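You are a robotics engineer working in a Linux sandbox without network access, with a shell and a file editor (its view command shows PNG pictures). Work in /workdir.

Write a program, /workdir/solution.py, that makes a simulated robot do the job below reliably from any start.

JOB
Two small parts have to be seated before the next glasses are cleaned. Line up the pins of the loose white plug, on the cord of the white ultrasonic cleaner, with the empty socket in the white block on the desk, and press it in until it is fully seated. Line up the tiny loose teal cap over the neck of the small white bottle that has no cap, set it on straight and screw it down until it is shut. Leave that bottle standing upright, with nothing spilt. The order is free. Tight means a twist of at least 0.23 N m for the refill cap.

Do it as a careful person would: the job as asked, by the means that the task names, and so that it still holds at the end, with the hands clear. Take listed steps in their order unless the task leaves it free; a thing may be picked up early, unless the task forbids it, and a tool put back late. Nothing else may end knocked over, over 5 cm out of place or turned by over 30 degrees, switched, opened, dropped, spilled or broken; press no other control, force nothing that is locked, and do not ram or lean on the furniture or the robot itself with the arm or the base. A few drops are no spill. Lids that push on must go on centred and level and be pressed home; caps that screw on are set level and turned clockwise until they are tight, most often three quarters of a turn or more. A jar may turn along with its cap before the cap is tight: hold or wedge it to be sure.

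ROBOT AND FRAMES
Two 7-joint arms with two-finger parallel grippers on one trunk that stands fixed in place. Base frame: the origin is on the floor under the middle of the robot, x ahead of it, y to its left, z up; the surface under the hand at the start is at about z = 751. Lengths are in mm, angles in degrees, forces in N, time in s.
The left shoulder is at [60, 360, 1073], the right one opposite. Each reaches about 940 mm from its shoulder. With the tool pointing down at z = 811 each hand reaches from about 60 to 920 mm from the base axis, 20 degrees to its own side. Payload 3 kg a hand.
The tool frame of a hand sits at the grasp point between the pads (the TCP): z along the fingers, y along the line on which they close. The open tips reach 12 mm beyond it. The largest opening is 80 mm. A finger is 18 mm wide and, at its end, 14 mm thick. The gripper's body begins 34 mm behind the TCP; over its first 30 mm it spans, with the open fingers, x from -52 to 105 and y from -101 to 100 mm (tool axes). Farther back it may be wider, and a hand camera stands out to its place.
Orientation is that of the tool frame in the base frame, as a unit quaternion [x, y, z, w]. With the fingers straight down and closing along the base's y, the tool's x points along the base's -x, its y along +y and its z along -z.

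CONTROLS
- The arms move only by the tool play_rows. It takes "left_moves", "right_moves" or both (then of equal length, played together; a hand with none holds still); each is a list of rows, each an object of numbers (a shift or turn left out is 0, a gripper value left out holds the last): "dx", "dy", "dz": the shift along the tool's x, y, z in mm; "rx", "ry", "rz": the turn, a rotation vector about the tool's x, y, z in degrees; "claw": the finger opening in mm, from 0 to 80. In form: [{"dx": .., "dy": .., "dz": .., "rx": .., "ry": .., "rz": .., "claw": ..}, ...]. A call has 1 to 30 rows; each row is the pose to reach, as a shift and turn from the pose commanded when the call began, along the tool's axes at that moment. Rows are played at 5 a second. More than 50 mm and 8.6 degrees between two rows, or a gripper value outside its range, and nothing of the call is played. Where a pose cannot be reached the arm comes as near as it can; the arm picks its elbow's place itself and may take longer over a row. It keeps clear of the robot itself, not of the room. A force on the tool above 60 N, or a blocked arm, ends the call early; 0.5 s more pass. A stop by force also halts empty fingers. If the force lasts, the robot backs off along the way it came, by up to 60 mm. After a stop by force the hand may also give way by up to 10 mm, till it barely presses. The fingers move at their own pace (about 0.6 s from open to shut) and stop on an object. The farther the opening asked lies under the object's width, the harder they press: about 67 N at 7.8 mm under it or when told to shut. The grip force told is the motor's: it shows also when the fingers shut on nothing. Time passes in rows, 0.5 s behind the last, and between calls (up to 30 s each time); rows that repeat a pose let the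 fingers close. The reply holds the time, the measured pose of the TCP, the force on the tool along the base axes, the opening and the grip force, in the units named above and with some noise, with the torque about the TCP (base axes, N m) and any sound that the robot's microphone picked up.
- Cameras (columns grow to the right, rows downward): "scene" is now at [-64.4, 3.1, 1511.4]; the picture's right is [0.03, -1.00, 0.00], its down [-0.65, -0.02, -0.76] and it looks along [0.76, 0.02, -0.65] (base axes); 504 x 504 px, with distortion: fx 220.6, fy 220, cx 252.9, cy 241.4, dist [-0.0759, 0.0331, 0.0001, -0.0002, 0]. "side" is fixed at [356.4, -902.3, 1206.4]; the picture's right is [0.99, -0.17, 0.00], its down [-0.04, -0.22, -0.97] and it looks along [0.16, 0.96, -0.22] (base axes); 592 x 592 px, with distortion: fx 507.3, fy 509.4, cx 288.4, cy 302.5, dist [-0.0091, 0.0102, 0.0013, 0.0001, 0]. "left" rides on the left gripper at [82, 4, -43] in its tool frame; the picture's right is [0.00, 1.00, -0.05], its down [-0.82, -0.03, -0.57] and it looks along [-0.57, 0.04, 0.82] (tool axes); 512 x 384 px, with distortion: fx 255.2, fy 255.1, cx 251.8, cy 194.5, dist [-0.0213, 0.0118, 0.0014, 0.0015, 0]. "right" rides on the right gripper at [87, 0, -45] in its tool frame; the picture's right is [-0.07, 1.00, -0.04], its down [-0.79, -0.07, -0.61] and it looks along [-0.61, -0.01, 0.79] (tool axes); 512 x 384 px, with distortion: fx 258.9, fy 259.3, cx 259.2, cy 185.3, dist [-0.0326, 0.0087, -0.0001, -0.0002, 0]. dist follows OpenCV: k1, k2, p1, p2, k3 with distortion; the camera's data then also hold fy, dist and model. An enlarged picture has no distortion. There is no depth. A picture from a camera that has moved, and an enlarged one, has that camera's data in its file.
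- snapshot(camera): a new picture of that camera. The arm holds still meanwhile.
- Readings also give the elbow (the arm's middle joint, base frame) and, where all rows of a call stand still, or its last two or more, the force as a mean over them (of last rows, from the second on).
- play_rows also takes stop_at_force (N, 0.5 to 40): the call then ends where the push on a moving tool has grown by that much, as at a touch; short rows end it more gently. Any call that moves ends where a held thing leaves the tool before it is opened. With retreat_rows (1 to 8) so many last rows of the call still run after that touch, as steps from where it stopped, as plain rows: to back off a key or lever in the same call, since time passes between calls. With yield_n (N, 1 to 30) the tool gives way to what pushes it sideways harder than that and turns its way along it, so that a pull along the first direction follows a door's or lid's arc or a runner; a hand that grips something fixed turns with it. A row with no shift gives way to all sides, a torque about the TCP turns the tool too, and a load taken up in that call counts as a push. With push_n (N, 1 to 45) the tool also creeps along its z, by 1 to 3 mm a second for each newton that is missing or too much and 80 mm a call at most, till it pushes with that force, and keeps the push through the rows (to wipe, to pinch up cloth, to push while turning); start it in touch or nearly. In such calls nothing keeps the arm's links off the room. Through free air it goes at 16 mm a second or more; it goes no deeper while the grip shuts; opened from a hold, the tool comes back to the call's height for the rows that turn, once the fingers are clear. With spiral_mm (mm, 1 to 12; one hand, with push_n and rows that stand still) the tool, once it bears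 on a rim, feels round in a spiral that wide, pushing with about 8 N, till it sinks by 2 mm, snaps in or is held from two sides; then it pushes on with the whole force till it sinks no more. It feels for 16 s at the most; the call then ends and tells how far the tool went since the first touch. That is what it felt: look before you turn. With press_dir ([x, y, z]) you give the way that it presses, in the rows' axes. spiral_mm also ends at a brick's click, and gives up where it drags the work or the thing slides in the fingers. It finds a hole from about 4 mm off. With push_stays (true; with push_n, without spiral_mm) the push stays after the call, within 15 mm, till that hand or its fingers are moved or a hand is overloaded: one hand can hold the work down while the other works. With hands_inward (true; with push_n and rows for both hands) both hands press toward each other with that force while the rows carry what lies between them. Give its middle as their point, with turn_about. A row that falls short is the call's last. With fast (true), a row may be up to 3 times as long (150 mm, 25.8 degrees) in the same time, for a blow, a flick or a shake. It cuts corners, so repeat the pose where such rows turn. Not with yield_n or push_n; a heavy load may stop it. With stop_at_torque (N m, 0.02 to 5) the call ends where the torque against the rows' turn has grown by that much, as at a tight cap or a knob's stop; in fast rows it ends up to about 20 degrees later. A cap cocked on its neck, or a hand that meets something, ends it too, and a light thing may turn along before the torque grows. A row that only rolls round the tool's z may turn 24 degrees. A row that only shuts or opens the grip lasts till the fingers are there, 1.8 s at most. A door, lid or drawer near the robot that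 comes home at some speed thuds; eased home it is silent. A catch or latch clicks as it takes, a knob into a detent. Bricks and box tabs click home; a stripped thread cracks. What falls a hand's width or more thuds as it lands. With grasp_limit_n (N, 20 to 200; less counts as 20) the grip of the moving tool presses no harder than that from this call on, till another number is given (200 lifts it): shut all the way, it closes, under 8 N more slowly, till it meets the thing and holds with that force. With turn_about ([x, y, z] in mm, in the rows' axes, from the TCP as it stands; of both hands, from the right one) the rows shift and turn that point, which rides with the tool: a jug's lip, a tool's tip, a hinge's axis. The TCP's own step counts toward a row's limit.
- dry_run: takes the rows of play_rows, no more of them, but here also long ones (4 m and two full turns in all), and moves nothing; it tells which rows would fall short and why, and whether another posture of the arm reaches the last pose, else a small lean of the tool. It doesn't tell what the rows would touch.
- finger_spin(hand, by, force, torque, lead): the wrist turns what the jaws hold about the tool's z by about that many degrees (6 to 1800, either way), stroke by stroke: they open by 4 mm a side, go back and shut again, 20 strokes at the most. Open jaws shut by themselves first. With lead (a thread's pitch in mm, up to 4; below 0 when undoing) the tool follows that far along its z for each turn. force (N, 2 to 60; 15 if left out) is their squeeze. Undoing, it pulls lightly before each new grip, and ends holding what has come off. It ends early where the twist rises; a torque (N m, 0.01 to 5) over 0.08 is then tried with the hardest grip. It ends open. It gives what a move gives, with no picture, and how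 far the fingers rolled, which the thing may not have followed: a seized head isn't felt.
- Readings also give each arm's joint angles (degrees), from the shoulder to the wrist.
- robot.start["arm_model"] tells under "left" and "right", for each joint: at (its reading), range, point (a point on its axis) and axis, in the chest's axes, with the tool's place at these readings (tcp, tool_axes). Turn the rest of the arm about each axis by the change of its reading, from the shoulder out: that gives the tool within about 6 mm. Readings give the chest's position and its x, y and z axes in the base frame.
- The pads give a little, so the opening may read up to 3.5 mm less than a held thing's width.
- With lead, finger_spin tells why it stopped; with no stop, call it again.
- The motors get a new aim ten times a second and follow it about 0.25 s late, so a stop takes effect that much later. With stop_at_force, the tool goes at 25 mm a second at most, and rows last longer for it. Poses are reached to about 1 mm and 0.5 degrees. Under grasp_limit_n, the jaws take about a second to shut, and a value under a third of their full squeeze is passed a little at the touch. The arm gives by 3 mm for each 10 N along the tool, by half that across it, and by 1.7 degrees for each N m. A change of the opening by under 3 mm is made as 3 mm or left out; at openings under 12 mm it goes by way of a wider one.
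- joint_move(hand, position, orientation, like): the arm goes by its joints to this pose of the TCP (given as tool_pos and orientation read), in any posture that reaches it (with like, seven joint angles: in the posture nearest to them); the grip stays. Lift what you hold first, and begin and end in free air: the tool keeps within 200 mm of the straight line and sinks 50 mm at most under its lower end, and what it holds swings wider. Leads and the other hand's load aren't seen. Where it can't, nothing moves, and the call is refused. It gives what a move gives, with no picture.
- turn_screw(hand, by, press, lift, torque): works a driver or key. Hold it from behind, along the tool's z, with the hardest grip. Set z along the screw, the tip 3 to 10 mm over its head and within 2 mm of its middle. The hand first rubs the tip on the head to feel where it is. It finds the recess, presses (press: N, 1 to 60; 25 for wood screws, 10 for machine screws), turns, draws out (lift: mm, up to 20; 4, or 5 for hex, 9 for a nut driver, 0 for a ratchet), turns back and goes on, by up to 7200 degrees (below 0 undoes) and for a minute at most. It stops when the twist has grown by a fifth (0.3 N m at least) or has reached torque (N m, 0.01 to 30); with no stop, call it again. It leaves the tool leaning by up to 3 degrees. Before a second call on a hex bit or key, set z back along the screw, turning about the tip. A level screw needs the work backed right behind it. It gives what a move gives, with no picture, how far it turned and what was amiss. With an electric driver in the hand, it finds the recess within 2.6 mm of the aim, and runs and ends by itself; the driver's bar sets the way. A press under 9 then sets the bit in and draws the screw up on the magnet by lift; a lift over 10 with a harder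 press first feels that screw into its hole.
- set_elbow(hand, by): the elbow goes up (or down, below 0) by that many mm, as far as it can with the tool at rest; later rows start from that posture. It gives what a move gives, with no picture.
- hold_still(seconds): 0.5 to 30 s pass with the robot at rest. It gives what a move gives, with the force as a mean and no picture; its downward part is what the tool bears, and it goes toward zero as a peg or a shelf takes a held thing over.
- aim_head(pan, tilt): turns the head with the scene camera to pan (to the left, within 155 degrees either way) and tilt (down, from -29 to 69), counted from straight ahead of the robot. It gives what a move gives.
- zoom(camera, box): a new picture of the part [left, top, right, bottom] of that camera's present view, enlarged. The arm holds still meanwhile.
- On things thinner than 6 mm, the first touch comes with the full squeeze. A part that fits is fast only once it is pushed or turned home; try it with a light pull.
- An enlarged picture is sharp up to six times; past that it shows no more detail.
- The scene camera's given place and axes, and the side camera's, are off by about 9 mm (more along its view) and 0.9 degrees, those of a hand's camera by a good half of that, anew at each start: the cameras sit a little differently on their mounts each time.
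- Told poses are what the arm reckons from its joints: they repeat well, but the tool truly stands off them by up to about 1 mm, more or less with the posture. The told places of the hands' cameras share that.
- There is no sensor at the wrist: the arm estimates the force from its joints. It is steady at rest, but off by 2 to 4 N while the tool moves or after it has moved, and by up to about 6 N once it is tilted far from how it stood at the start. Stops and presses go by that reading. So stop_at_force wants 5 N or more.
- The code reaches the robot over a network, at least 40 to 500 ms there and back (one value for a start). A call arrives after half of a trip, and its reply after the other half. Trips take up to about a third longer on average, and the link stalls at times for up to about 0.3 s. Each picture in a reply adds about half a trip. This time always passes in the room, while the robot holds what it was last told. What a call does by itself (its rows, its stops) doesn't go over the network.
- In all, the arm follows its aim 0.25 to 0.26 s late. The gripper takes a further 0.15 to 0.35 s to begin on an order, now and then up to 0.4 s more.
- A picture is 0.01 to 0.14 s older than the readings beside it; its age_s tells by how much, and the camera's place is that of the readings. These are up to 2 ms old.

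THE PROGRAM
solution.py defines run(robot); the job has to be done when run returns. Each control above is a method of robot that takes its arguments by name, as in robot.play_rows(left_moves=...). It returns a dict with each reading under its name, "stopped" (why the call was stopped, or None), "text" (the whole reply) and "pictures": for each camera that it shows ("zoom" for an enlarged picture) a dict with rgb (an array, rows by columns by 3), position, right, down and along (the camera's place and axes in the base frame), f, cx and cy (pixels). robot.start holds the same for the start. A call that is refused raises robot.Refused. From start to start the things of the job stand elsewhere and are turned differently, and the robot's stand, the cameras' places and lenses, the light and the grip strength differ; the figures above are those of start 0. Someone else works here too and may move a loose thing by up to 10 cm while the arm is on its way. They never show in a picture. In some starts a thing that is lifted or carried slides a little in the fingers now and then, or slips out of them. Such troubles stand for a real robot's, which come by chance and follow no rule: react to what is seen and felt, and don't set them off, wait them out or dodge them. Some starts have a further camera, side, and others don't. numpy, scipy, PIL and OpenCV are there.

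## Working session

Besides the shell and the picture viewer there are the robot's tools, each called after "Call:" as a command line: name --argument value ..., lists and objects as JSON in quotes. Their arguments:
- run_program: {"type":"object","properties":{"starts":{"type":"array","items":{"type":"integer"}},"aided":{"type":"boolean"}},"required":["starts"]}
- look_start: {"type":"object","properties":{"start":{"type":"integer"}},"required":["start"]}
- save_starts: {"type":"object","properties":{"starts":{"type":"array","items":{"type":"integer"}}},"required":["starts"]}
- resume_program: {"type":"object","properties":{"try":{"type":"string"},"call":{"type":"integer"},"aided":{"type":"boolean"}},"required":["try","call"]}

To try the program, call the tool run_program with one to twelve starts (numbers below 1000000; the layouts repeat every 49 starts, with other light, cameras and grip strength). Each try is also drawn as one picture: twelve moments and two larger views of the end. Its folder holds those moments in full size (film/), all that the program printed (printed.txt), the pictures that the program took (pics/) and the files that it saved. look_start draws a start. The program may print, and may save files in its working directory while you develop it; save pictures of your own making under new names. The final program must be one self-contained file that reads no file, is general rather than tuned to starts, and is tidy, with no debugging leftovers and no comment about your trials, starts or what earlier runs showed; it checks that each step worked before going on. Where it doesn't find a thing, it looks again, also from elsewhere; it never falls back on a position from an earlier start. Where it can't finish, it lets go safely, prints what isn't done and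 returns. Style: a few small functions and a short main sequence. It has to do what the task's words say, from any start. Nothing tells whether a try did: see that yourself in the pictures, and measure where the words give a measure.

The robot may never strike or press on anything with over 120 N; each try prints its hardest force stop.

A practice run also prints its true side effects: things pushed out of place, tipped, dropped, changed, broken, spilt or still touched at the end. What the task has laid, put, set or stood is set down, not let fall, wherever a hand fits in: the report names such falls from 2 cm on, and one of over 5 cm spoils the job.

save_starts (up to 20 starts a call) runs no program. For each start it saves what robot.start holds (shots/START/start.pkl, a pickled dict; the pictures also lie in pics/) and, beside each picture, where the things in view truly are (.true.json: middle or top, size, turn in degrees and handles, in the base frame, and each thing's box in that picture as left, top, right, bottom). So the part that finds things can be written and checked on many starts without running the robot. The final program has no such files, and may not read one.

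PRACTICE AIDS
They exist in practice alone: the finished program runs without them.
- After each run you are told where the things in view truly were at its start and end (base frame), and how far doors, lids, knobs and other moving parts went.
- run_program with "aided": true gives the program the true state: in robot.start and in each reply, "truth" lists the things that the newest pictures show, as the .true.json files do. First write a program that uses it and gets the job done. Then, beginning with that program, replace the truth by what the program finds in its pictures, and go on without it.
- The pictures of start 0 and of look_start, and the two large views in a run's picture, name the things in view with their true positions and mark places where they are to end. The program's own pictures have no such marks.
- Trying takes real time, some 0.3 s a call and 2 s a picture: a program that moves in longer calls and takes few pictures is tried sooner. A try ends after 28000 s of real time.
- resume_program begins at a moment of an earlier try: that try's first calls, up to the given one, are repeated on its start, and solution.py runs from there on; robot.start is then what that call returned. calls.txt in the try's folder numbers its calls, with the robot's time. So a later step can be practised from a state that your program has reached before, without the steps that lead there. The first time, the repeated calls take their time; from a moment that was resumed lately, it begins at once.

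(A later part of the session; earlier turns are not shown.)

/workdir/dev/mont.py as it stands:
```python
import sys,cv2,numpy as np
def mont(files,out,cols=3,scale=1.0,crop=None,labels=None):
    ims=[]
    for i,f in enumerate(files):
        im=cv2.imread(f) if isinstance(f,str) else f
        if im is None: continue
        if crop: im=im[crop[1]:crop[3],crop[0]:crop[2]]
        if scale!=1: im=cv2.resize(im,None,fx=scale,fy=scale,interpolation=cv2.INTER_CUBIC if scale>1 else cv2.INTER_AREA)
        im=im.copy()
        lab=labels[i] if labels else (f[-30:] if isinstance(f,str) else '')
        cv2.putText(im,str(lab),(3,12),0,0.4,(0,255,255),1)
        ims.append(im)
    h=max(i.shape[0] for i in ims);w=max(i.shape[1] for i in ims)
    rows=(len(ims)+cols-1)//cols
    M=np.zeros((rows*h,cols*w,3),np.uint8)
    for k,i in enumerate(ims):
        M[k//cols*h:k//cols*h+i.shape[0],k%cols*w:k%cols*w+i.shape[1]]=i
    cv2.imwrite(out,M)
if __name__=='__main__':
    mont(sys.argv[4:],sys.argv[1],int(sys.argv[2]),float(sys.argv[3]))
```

View /tmp/a.png

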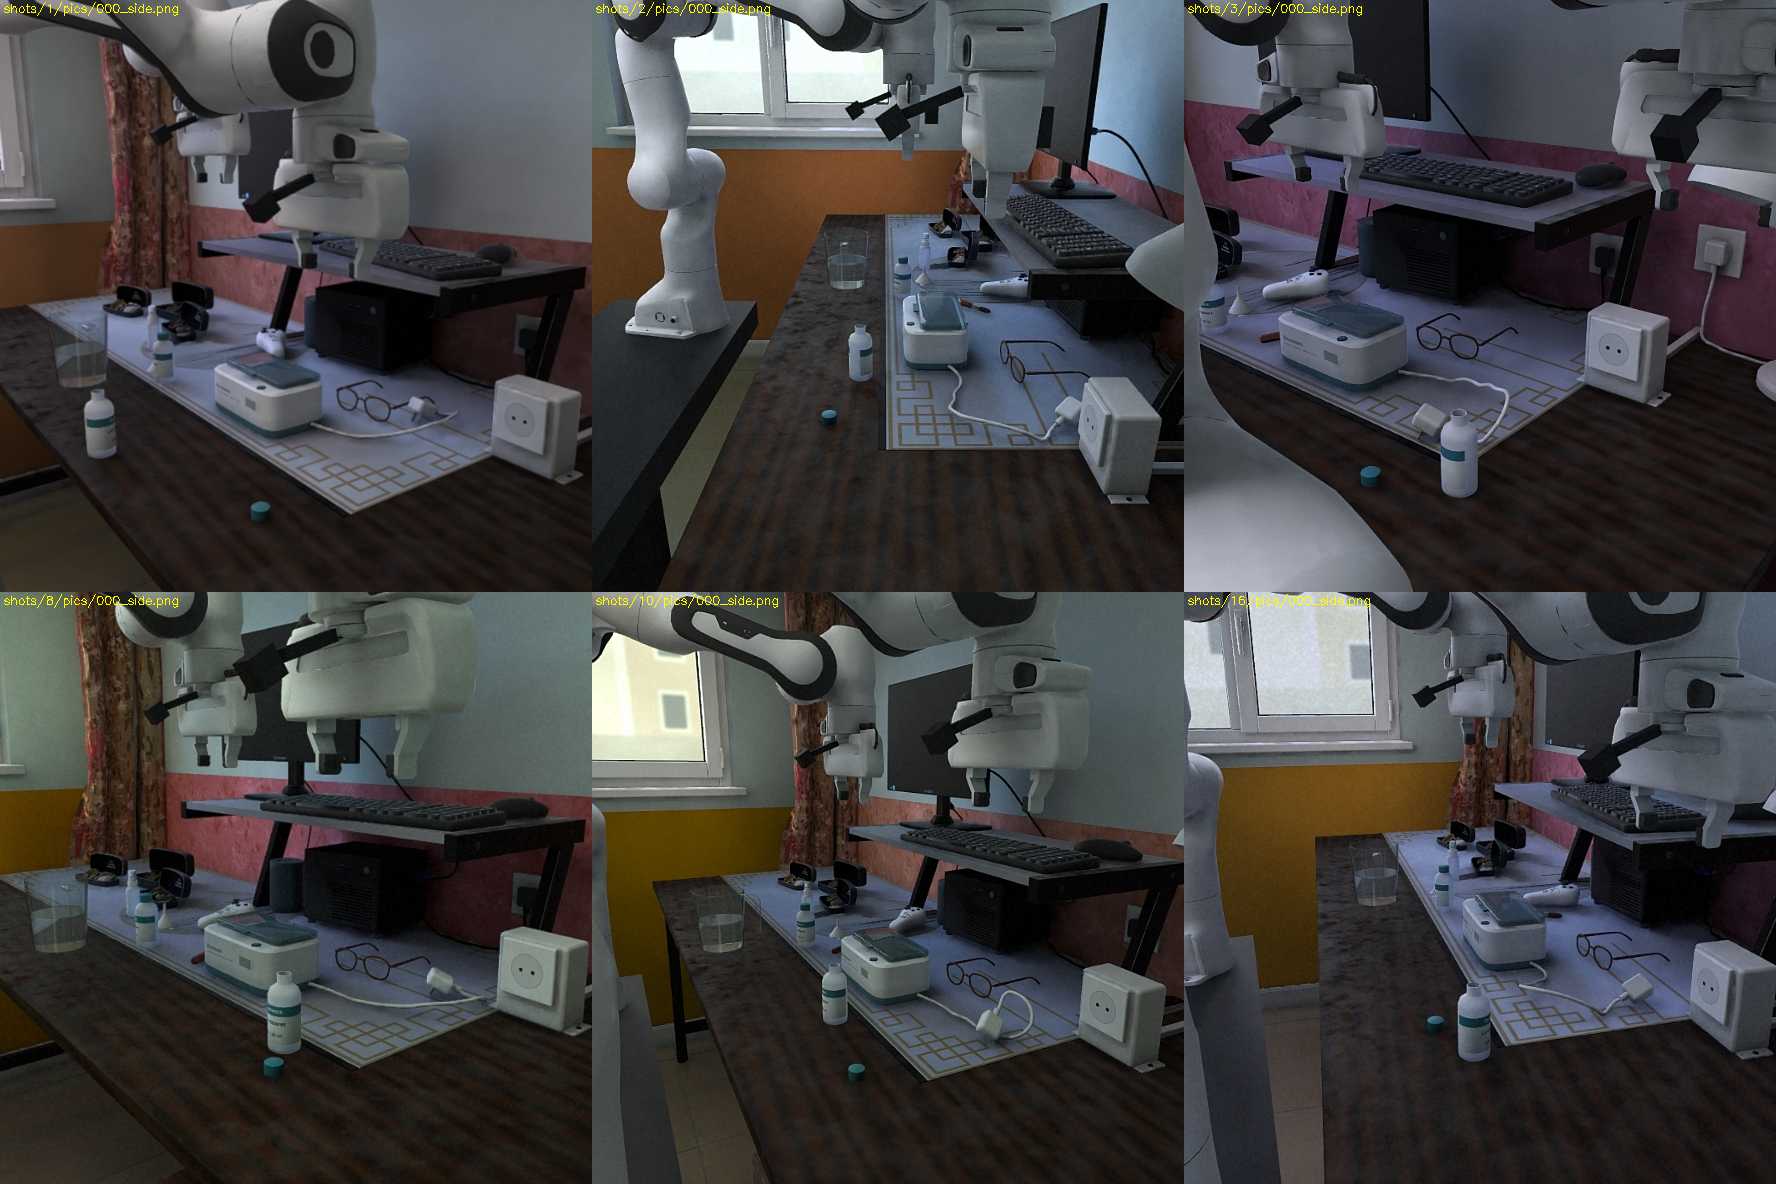

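View /tmp/b.png

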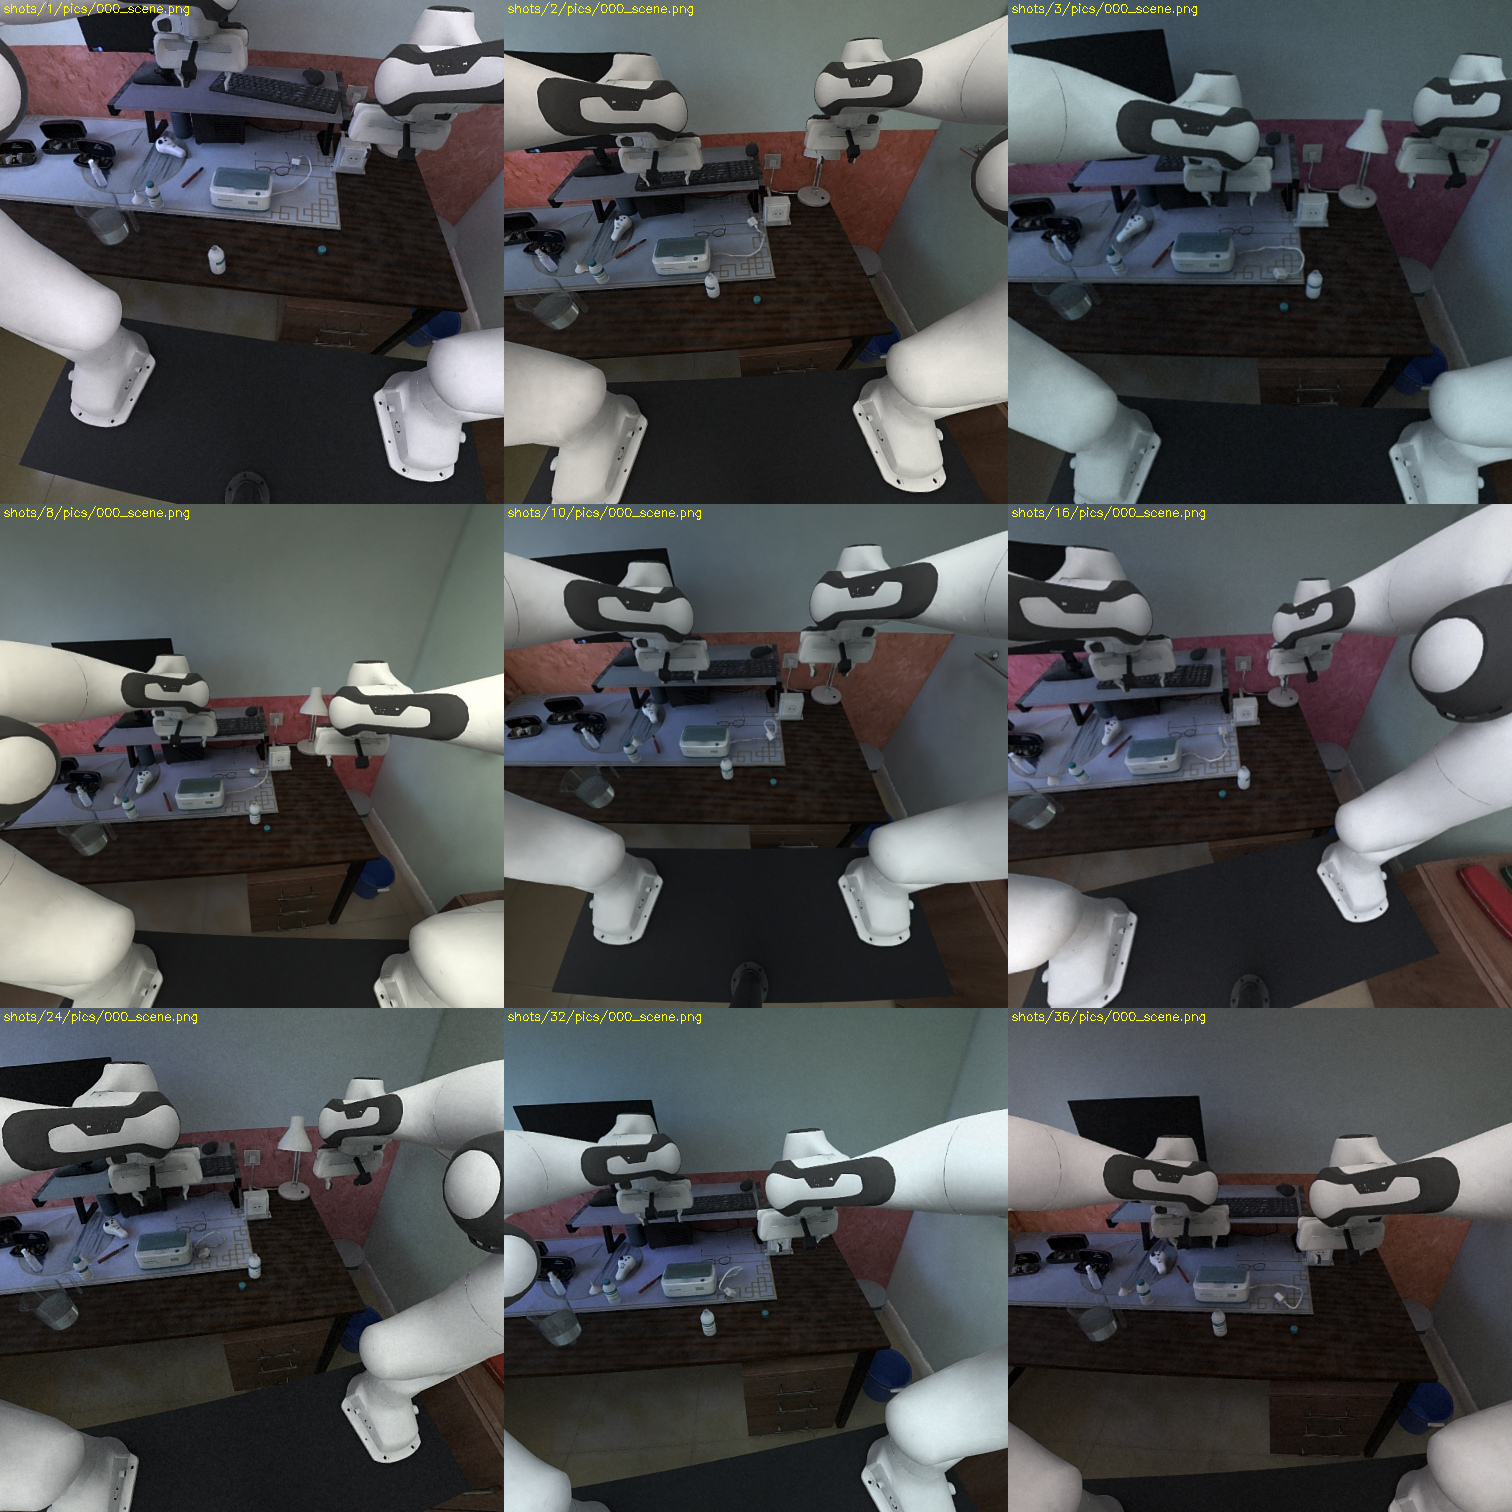

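```bash
cd /workdir && cat > solution.py <<'E'
import numpy as np, pickle, time
from scipy.spatial.transform import Rotation as Rot

class Rig:
    def __init__(s, robot):
        s.r=robot; s.last=robot.start
        s.cmd={h:s.pose(h) for h in ('left','right')}
    def pose(s,h):
        return np.array(s.last[h+'_tool_pos'],float), Rot.from_quat(s.last[h+'_orientation']).as_matrix()
    def move(s,h,p,R,claw=None,step=45,**kw):
        p0,R0=s.cmd[h]; p=np.array(p,float)
        d=R0.T@(p-p0); rv=np.degrees(Rot.from_matrix(R0.T@R).as_rotvec())
        n=max(1,int(np.ceil(max(np.linalg.norm(d)/step,np.linalg.norm(rv)/8))))
        rows=[]
        for i in range(1,n+1):
            row=dict(zip(('dx','dy','dz','rx','ry','rz'),map(float,np.r_[d,rv]*i/n)))
            if claw is not None: row['claw']=claw
            rows.append(row)
        s.last=s.r.play_rows(**{h+'_moves':rows},**kw)
        s.cmd[h]=(p,R)
        print(s.last['text'])
        return s.last
def proj(c,P):
    d=np.array(P,float)-c['position']
    z=d@c['along']
    return np.array([c['cx']+c['f']*(d@c['right'])/z,c['cy']+c['f']*(d@c['down'])/z]),z
def zoom(robot,cam,c,P,half):
    u,z=proj(c,P); r=half*c['f']/z
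    try:
        o=robot.zoom(camera=cam,box=[int(u[0]-r),int(u[1]-r),int(u[0]+r),int(u[1]+r)])
    except robot.Refused as e:
        print('refused',e); return
    print(cam,u,r,{k:{a:(b if a!='rgb' else b.shape) for a,b in v.items()} for k,v in o['pictures'].items()})
    print(o['text'], list(o))
    return o
def run(robot):
    g=Rig(robot)
    T={}
    for t in robot.start['truth']:
        print(t)
        if t['name']=='refill cap' and t['centre'][2]>800: continue
        T[t['name']]=t
    P=np.array(T['ultrasonic cleaner plug']['centre']); S=np.array(T['socket']['centre'])
    B=np.array(T['refill bottle']['centre']); C=np.array(T['refill cap']['centre'])
    sc=robot.start['pictures']['scene']
    zoom(robot,'scene',sc,(P+S)/2,230)
    zoom(robot,'scene',sc,(B+C)/2,230)
    sd=robot.start['pictures']['side']
    zoom(robot,'side',sd,P,60)
    zoom(robot,'side',sd,B,70)
    D=np.diag([-1.,1,-1])
    g.move('right',[P[0],P[1]-40,1000],D)
    o=g.move('right',P+[0,0,100],D)
    print(list(o), list(o['pictures']))
    o=robot.snapshot(camera='right'); c=o['pictures']['right']
    print(o['truth'])
    zoom(robot,'right',c,P,50)
    R=Rot.from_euler('y',-45,degrees=True).as_matrix()@D
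    g.move('right',S+[-150,0,100],D)
    g.move('right',S+[-80,0,20],R)
    c=robot.snapshot(camera='right')['pictures']['right']
    zoom(robot,'right',c,S,70)
    robot.snapshot(camera='side')
    g.move('right',S+[-150,0,100],D)
    g.move('right',C+[0,0,150],D)
    g.move('right',C+[0,0,60],D)
    c=robot.snapshot(camera='right')['pictures']['right']
    zoom(robot,'right',c,C,30)
    g.move('left',B+[0,0,110],D)
    c=robot.snapshot(camera='left')['pictures']['left']
    zoom(robot,'left',c,B+[0,0,20],60)
    robot.snapshot(camera='side')
E
```

```text
(no output)
```

Call:
run_program --starts '[0]' --aided true

```text
start 0: the program ran to its end; ended at 16 s after 22 calls; force stops 0; side effects: none; picture: runs/005_start0/film.png
truly, at the start (base frame, mm): ultrasonic cleaner plug middle [597.0, -12.0, 773.0], turned -139.0 degrees; socket middle [845.0, -198.0, 831.0], turned -86.0 degrees; refill bottle middle [306.0, 183.0, 803.0], turned 168.0 degrees; cleaner lid middle [633.0, 183.0, 845.0], turned to -0.0 degrees (shut 0.0, open 98.0); keyboard middle [834.0, 110.0, 1041.0], turned -95.0 degrees; cleaner start button middle [576.0, 119.0, 835.0], slid to -0.0 (shut 0.0, open 2.0); refill cap middle [555.0, 468.0, 852.0], turned -111.0 degrees; ultrasonic cleaner middle [622.0, 183.0, 794.0], turned -86.0 degrees; ultrasonic cleaner cord middle [656.0, 1.0, 804.0]; refill cap middle [455.0, -96.0, 759.0], turned -89.0 degrees
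truly, at the end (base frame, mm): ultrasonic cleaner plug middle [597.0, -12.0, 773.0], turned -139.0 degrees; socket middle [845.0, -198.0, 831.0], turned -86.0 degrees; refill bottle middle [306.0, 183.0, 803.0], turned 168.0 degrees; refill cap middle [455.0, -96.0, 759.0], turned -89.0 degrees; ultrasonic cleaner cord middle [656.0, 1.0, 804.0]; cleaner start button middle [576.0, 119.0, 835.0], slid to -0.0 (shut 0.0, open 2.0); ultrasonic cleaner middle [622.0, 183.0, 794.0], turned -86.0 degrees; cleaner lid middle [633.0, 183.0, 845.0], turned to -0.0 degrees (shut 0.0, open 98.0); measuring jug middle [382.0, 492.0, 824.0], turned -65.0 degrees; top pedestal drawer middle [527.0, -225.0, 506.0], slid to 0.0 (shut 0.0, open 455.0); reading glasses middle [771.0, 93.0, 776.0], turned -78.0 degrees; refill cap middle [555.0, 468.0, 852.0], turned -111.0 degrees; empty refill bottle middle [555.0, 468.0, 805.0], turned -111.0 degrees; lens brush middle [687.0, 353.0, 759.0], turned -26.0 degrees; reading glasses left temple middle [873.0, 46.0, 775.0], turned to 0.0 degrees (shut 84.0, open 0.0)
truly, parts that move: cleaner lid turns from 0 (shut) to 98 (open) degrees: -0 at the start, -0 to -0 on the way, -0 at the end; cleaner start button slides from 0 (shut) to 2 (open) mm: -0 at the start, -0 to -0 on the way, -0 at the end; reading glasses left temple turns from 84 (shut) to 0 (open) degrees: 0 at the start, 0 to 0 on the way, 0 at the end; reading glasses right temple turns from 88 (shut) to 0 (open) degrees: 0 at the start, 0 to 0 on the way, 0 at the end; top pedestal drawer slides from 0 (shut) to 455 (open) mm: 0 at the start, 0 to 0 on the way, 0 at the end; desk lamp switch slides from 0 (shut) to 2 (open) mm: -0 at the start, -0 to -0 on the way,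 -0 at the end

time: 13.4
left_tool_pos: [524.7, 235.9, 1186.2]
left_orientation: [0.0, 1.0, 0.0, 0.001]
left_wrist_force: [-2.0, 1.4, 0.8]
left_ft_torque: [-0.21, -0.21, -0.08]
left_finger_gap: 80.0
left_grasp_force: 0.1
left_joint angles: [7.8, -14.7, 6.4, 117.7, 1.6, 76.9, 13.5]
left_elbow: [58.1, 350.9, 1399.0]
right_tool_pos: [455.1, -95.5, 819.2]
right_orientation: [-0.002, 1.0, 0.0, 0.0]
right_wrist_force: [-0.6, -1.5, 0.0]
right_ft_torque: [0.14, -0.03, 0.21]
right_finger_gap: 80.0
right_grasp_force: 0.0
right_joint angles: [15.0, 17.4, 16.8, 141.5, -13.3, 22.3, 43.2]
right_elbow: [218.1, -293.1, 1351.0]
right joints allow a turn about the tool's z of: [130.0, -290.0]
chest position: [-0.2, -0.1, 1073.1]
chest axes: [[1.0, 0.0, 0.0002], [0.0, 1.0, 0.0], [-0.0002, 0.0, 1.0]]
head pan, tilt: [1.8, 40.3]
right [261.98994927 192.47443181] 56.93812745475574 {'zoom': {'position': array([368.4, -96.1, 864.3]), 'right': array([0.0623, 0.9974, 0.0377]), 'down': array([ 0.7873, -0.0723,  0.6123]), 'along': array([ 0.6134, -0.0086, -0.7897]), 'f': 871.0, 'cx': 248.1, 'cy': 169.2, 'age_s': 0.05, 'rgb': (384, 512, 3)}}
3.36 times; it has an f, cx and cy of its own ['stopped', 'text', '3.36 times; it has an f, cx and cy of its own', 'truth', 'pictures']
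time: 15.9
left_tool_pos: [305.8, 183.2, 913.2]
left_orientation: [0.0, 1.0, 0.0, 0.001]
left_wrist_force: [-0.6, 2.3, 0.3]
left_ft_torque: [-0.3, -0.12, -0.13]
left_finger_gap: 80.0
left_grasp_force: 0.1
left_joint angles: [21.1, -27.7, 18.9, 172.4, 15.2, 34.9, 25.5]
left_elbow: [-21.9, 363.0, 1388.9]
right_tool_pos: [455.1, -95.9, 818.9]
right_orientation: [-0.002, 1.0, 0.0, 0.001]
right_wrist_force: [1.0, -0.8, -1.0]
right_ft_torque: [0.07, 0.09, 0.2]
right_finger_gap: 80.0
right_grasp_force: 0.1
right_joint angles: [14.9, 17.4, 16.8, 141.6, -13.3, 22.2, 43.2]
right_elbow: [218.1, -293.1, 1351.0]
left joints allow a turn about the tool's z of: [290.0, -130.0]
chest position: [0.0, -0.1, 1073.1]
chest axes: [[1.0, 0.0, 0.0], [0.0, 1.0, 0.0], [0.0, 0.0, 1.0]]
head pan, tilt: [1.8, 40.3]
left [234.26789467 182.84752925] 97.26630360350313 {'zoom': {'position': array([222.2, 187. , 956.9]), 'right': array([0.002 , 0.9986, 0.0519]), 'down': array([ 0.8221, -0.0313,  0.5685]), 'along': array([ 0.5693,  0.0415, -0.821 ]), 'f': 498.3, 'cx': 291.5, 'cy': 216.1, 'age_s': 0.036, 'rgb': (384, 512, 3)}}
1.95 times; it has an f, cx and cy of its own ['stopped', 'text', '1.95 times; it has an f, cx and cy of its own', 'truth', 'pictures']
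```

```bash
cd /workdir/runs/005_start0 && ls . pics film; cat calls.txt; grep -v '^left_\|^chest\|^head' printed.txt | cut -c1-900 | head -90; python3 ../../dev/mont.py /tmp/a.png 3 1 $(ls pics/*zoom.png)
```

```text
.:
calls.txt
film
film.png
pics
printed.txt
solution.py

film:
00_0s.png
01_0s.png
02_5s.png
03_5s.png
04_5s.png
05_5s.png
06_12s.png
07_12s.png
08_12s.png
09_12s.png
10_16s.png
11_16s.png

pics:
000_left.json
000_left.png
000_right.json
000_right.png
000_scene.json
000_scene.png
000_side.json
000_side.png
001_zoom.json
001_zoom.png
002_zoom.json
002_zoom.png
003_zoom.json
003_zoom.png
004_zoom.json
004_zoom.png
007_right.json
007_right.png
008_zoom.json
008_zoom.png
012_right.json
012_right.png
013_zoom.json
013_zoom.png
014_side.json
014_side.png
019_right.json
019_right.png
020_zoom.json
020_zoom.png
022_left.json
022_left.png
023_zoom.json
023_zoom.png
024_side.json
024_side.png
1 0.1 s zoom
2 0.2 s zoom
3 0.3 s zoom
4 0.4 s zoom
5 2.2 s play_rows
6 3.4 s play_rows
7 3.5 s snapshot
8 3.6 s zoom
9 5.3 s play_rows
10 7.8 s play_rows
11 7.9 s snapshot
12 8.0 s zoom
13 8.1 s snapshot
14 9.9 s play_rows
15 12.4 s play_rows
16 13.4 s play_rows
17 13.5 s snapshot
18 13.6 s zoom
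19 15.9 s play_rows
20 16.0 s snapshot
21 16.1 s zoom
22 16.2 s snapshot
{'name': 'ultrasonic cleaner plug', 'centre': [597.0, -12.0, 773.0], 'size': [36.0, 40.0, 43.0], 'yaw': -139.0, 'tilt': 18, 'foot_top_z': [747.0, 800.0]}
{'name': 'socket', 'centre': [845.0, -198.0, 831.0], 'size': [84.0, 84.0, 22.0], 'yaw': -86.0, 'tilt': 90, 'foot_top_z': [789.0, 873.0]}
{'name': 'refill bottle', 'centre': [306.0, 183.0, 803.0], 'size': [44.0, 44.0, 104.0], 'yaw': 168.0, 'tilt': 0, 'foot_top_z': [751.0, 855.0]}
{'name': 'cleaner lid', 'centre': [633.0, 183.0, 845.0], 'handles': [[583.0, 180.0, 845.0]], 'moves': 'turns', 'axis': [-0.07, 1.0, 0.0], 'pivot': [681.0, 187.0, 838.0], 'now': -0.0, 'shut_open': [0.0, 98.0]}
{'name': 'keyboard', 'centre': [834.0, 110.0, 1041.0], 'size': [421.0, 127.0, 27.0], 'yaw': -95.0, 'tilt': 0, 'foot_top_z': [1027.0, 1055.0]}
{'name': 'cleaner start button', 'centre': [576.0, 119.0, 835.0], 'handles': [[576.0, 119.0, 837.0]], 'moves': 'slides', 'axis': [0.0, 0.0, -1.0], 'now': -0.0, 'shut_open': [0.0, 2.0]}
{'name': 'refill cap', 'centre': [555.0, 468.0, 852.0], 'size': [26.0, 26.0, 15.0], 'yaw': -111.0, 'tilt': 0, 'foot_top_z': [845.0, 860.0]}
{'name': 'ultrasonic cleaner', 'centre': [622.0, 183.0, 794.0], 'size': [205.0, 125.0, 82.0], 'yaw': -86.0, 'tilt': 0, 'foot_top_z': [753.0, 835.0]}
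{'name': 'ultrasonic cleaner cord', 'centre': [656.0, 1.0, 804.0], 'corners': [[709.0, -20.0, 772.0], [651.0, 81.0, 767.0], [569.0, 13.0, 819.0], [709.0, -44.0, 807.0]], 'top_z': 850.0}
{'name': 'refill cap', 'centre': [455.0, -96.0, 759.0], 'size': [26.0, 26.0, 15.0], 'yaw': -89.0, 'tilt': 0, 'foot_top_z': [751.0, 766.0]}
scene [280.65110288 248.99476681] 48.09640134872403 {'zoom': {'position': array([ -64.4,    3.1, 1511.4]), 'right': array([ 0.0318, -0.9995,  0.    ]), 'down': array([-0.6459, -0.0205, -0.7632]), 'along': array([ 0.7628,  0.0243, -0.6462]), 'f': 1129.3, 'cx': 110.8, 'cy': 215.0, 'age_s': 0.05, 'rgb': (504, 504, 3)}}
5.12 times; it has an f, cx and cy of its own ['stopped', 'text', '5.12 times; it has an f, cx and cy of its own', 'truth', 'pictures']
scene [245.72794279 314.52208648] 62.460314470658126 {'zoom': {'position': array([ -64.4,    3.2, 1511.4]), 'right': array([ 0.0318, -0.9995,  0.    ]), 'down': array([-0.6459, -0.0206, -0.7632]), 'along': array([ 0.7628,  0.0243, -0.6462]), 'f': 864.1, 'cx': 281.8, 'cy': -41.3, 'age_s': 0.027, 'rgb': (504, 504, 3)}}
3.92 times; it has an f, cx and cy of its own ['stopped', 'text', '3.92 times; it has an f, cx and cy of its own', 'truth', 'pictures']
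side [333.71181771 414.12764308] 30.702010270557757 {'zoom': {'position': array([ 356.4, -902.3, 1206.4]), 'right': array([ 0.986, -0.167,  0.   ]), 'down': array([-0.0372, -0.2195, -0.9749]), 'along': array([ 0.1628,  0.9612, -0.2226]), 'f': 4922.9, 'cx': -141.8, 'cy': -776.1, 'age_s': 0.049, 'rgb': (592, 592, 3)}}
9.70 times; it has an f, cx and cy of its own ['stopped', 'text', '9.70 times; it has an f, cx and cy of its own', 'truth', 'pictures']
side [184.24150527 373.27695991] 31.571448933468073 {'zoom': {'position': array([ 356.4, -902.3, 1206.4]), 'right': array([ 0.986, -0.167,  0.   ]), 'down': array([-0.0372, -0.2195, -0.9749]), 'along': array([ 0.1628,  0.9612, -0.2226]), 'f': 4760.9, 'cx': 1280.5, 'cy': -358.0, 'age_s': 0.037, 'rgb': (592, 592, 3)}}
9.38 times; it has an f, cx and cy of its own ['stopped', 'text', '9.38 times; it has an f, cx and cy of its own', 'truth', 'pictures']
time: 2.2
right_tool_pos: [596.8, -50.9, 999.8]
right_orientation: [0.001, 1.0, -0.001, 0.0]
right_wrist_force: [-0.2, -0.1, -0.5]
right_ft_torque: [0.07, -0.07, 0.19]
right_finger_gap: 80.0
right_grasp_force: 0.0
right_joint angles: [18.0, 16.6, 12.9, 107.8, -4.5, 56.2, 33.0]
right_elbow: [213.2, -290.9, 1353.0]
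right joints allow a turn about the tool's z of: [90.0, -270.0]
time: 3.4
right_tool_pos: [597.1, -12.2, 873.5]
right_orientation: [0.0, 1.0, -0.001, 0.0]
right_wrist_force: [-0.8, 0.0, -0.9]
right_ft_torque: [0.02, -0.13, 0.16]
right_finger_gap: 80.0
right_grasp_force: 0.1
right_joint angles: [22.1, 30.7, 11.6, 106.8, -8.7, 43.5, 38.5]
right_elbow: [267.0, -258.0, 1304.0]
right joints allow a turn about the tool's z of: [120.0, -270.0]
['stopped', 'text', 'time', 'left_tool_pos', 'left_orientation', 'left_wrist_force', 'left_ft_torque', 'left_finger_gap', 'left_grasp_force', 'left_joint angles', 'left_elbow', 'right_tool_pos', 'right_orientation', 'right_wrist_force', 'right_ft_torque', 'right_finger_gap', 'right_grasp_force', 'right_joint angles', 'right_elbow', "right joints allow a turn about the tool's z of", 'chest position', 'chest axes', 'head pan, tilt', 'truth', 'pictures'] []
[{'name': 'ultrasonic cleaner plug', 'centre': [597.0, -12.0, 773.0], 'size': [36.0, 40.0, 43.0], 'yaw': -139.0, 'tilt': 18, 'foot_top_z': [747.0, 800.0]}, {'name': 'socket', 'centre': [845.0, -198.0, 831.0], 'size': [84.0, 84.0, 22.0], 'yaw': -86.0, 'tilt': 90, 'foot_top_z': [789.0, 873.0]}, {'name': 'refill bottle', 'centre': [306.0, 183.0, 803.0], 'size': [44.0, 44.0, 104.0], 'yaw': 168.0, 'tilt': 0, 'foot_top_z': [751.0, 855.0]}, {'name': 'ultrasonic cleaner cord', 'centre': [656.0, 1.0, 804.0], 'corners': [[709.0, -20.0, 772.0], [651.0, 81.0, 767.0], [569.0, 13.0, 819.0], [709.0, -44.0, 807.0]], 'top_z': 850.0}, {'name': 'cleaner start button', 'centre': [576.0, 119.0, 835.0], 'handles': [[576.0, 119.0, 837.0]], 'moves': 'slides', 'axis': [0.0, 0.0, -1.0], 'now': -0.0, 'shut_open': [0.0, 2.0]}, {'name': 'refill cap', 'centre': [455.0, -96.0, 759.0], 'size': [26.0, 26.0, 15.0], 'yaw'
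right [259.76318115 153.86067377] 76.81768170348799 {'zoom': {'position': array([509.8, -12.1, 918.5]), 'right': array([0.0656, 0.9972, 0.037 ]), 'down': array([ 0.7877, -0.0746,  0.6114]), 'along': array([ 0.6125, -0.011 , -0.7904]), 'f': 646.2, 'cx': 256.3, 'cy': 272.0, 'age_s': 0.038, 'rgb': (384, 512, 3)}}
2.50 times; it has an f, cx and cy of its own ['stopped', 'text', '2.50 times; it has an f, cx and cy of its own', 'truth', 'pictures']
time: 5.3
right_tool_pos: [695.2, -198.0, 931.1]
right_orientation: [-0.001, 1.0, 0.001, -0.001]
right_wrist_force: [-1.5, -0.1, 0.9]
right_ft_torque: [0.12, -0.06, -0.07]
right_finger_gap: 80.0
right_grasp_force: 0.1
right_joint angles: [6.8, 27.5, 8.4, 101.9, -4.7, 51.1, 17.2]
right_elbow: [275.2, -322.1, 1315.9]
right joints allow a turn about the tool's z of: [110.0, -250.0]
time: 7.8
right_tool_pos: [765.0, -198.9, 851.0]
right_orientation: [0.0, 0.925, -0.001, 0.38]
right_wrist_force: [-1.0, 0.2, -0.8]
right_ft_torque: [0.15, -0.12, 0.25]
right_finger_gap: 80.0
right_grasp_force: 0.0
right_joint angles: [39.6, 47.5, -32.7, 110.2, -20.8, -16.6, 47.7]
right_elbow: [303.9, -216.0, 1235.0]
right joints allow a turn about the tool's z of: [190.0, -330.0]
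right [266.80751885 231.80596162] 105.92079289513033 {'zoom': {'position': array([ 671.4, -198.9,  822.3]), 'right': array([0.021 , 0.9973, 0.0696]), 'down': array([ 0.1285, -0.0718,  0.9891]), 'along': array([ 0.9915, -0.0118, -0.1297]), 'f': 463.5, 'cx': 243.3, 'cy': 108.5, 'age_s': 0.055, 'rgb': (384, 512, 3)}}
1.79 times; it has an f, cx and cy of its own ['stopped', 'text', '1.79 times; it has an f, cx and cy of its own', 'truth', 'pictures']
time: 9.9
right_tool_pos: [695.0, -198.8, 930.8]
right_orientation: [-0.002, 1.0, 0.0, 0.0]
right_wrist_force: [2.7, -0.7, 0.0]
right_ft_torque: [0.23, 0.28, 0.04]
right_finger_gap: 80.0
right_grasp_force: 0.0
right_joint angles: [2.6, 27.7, 13.0, 102.1, -7.7, 51.0, 18.8]
right_elbow: [277.0, -330.8, 1315.9]
right joints allow a turn about the tool's z of: [110.0, -250.0]
time: 12.4
right_tool_pos: [455.2, -95.9, 909.3]
right_orientation: [-0.002, 1.0, 0.0, 0.001]
right_wrist_force: [-0.6, -0.6, 0.5]
right_ft_torque: [0.11, -0.13, 0.11]
right_finger_gap: 80.0
right_grasp_force: 0.0
right_joint angles: [12.3, 3.4, 21.3, 141.9, -2.2, 34.9, 35.2]
right_elbow: [146.7, -310.0, 1384.0]
right joints allow a turn about the tool's z of: [80.0, -240.0]
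time: 13.4
right_tool_pos: [455.1, -95.5, 819.2]
right_orientation: [-0.002, 1.0, 0.0, 0.0]
right_wrist_force: [-0.6, -1.5, 0.0]
right_ft_torque: [0.14, -0.03, 0.21]
right_finger_gap: 80.0
```

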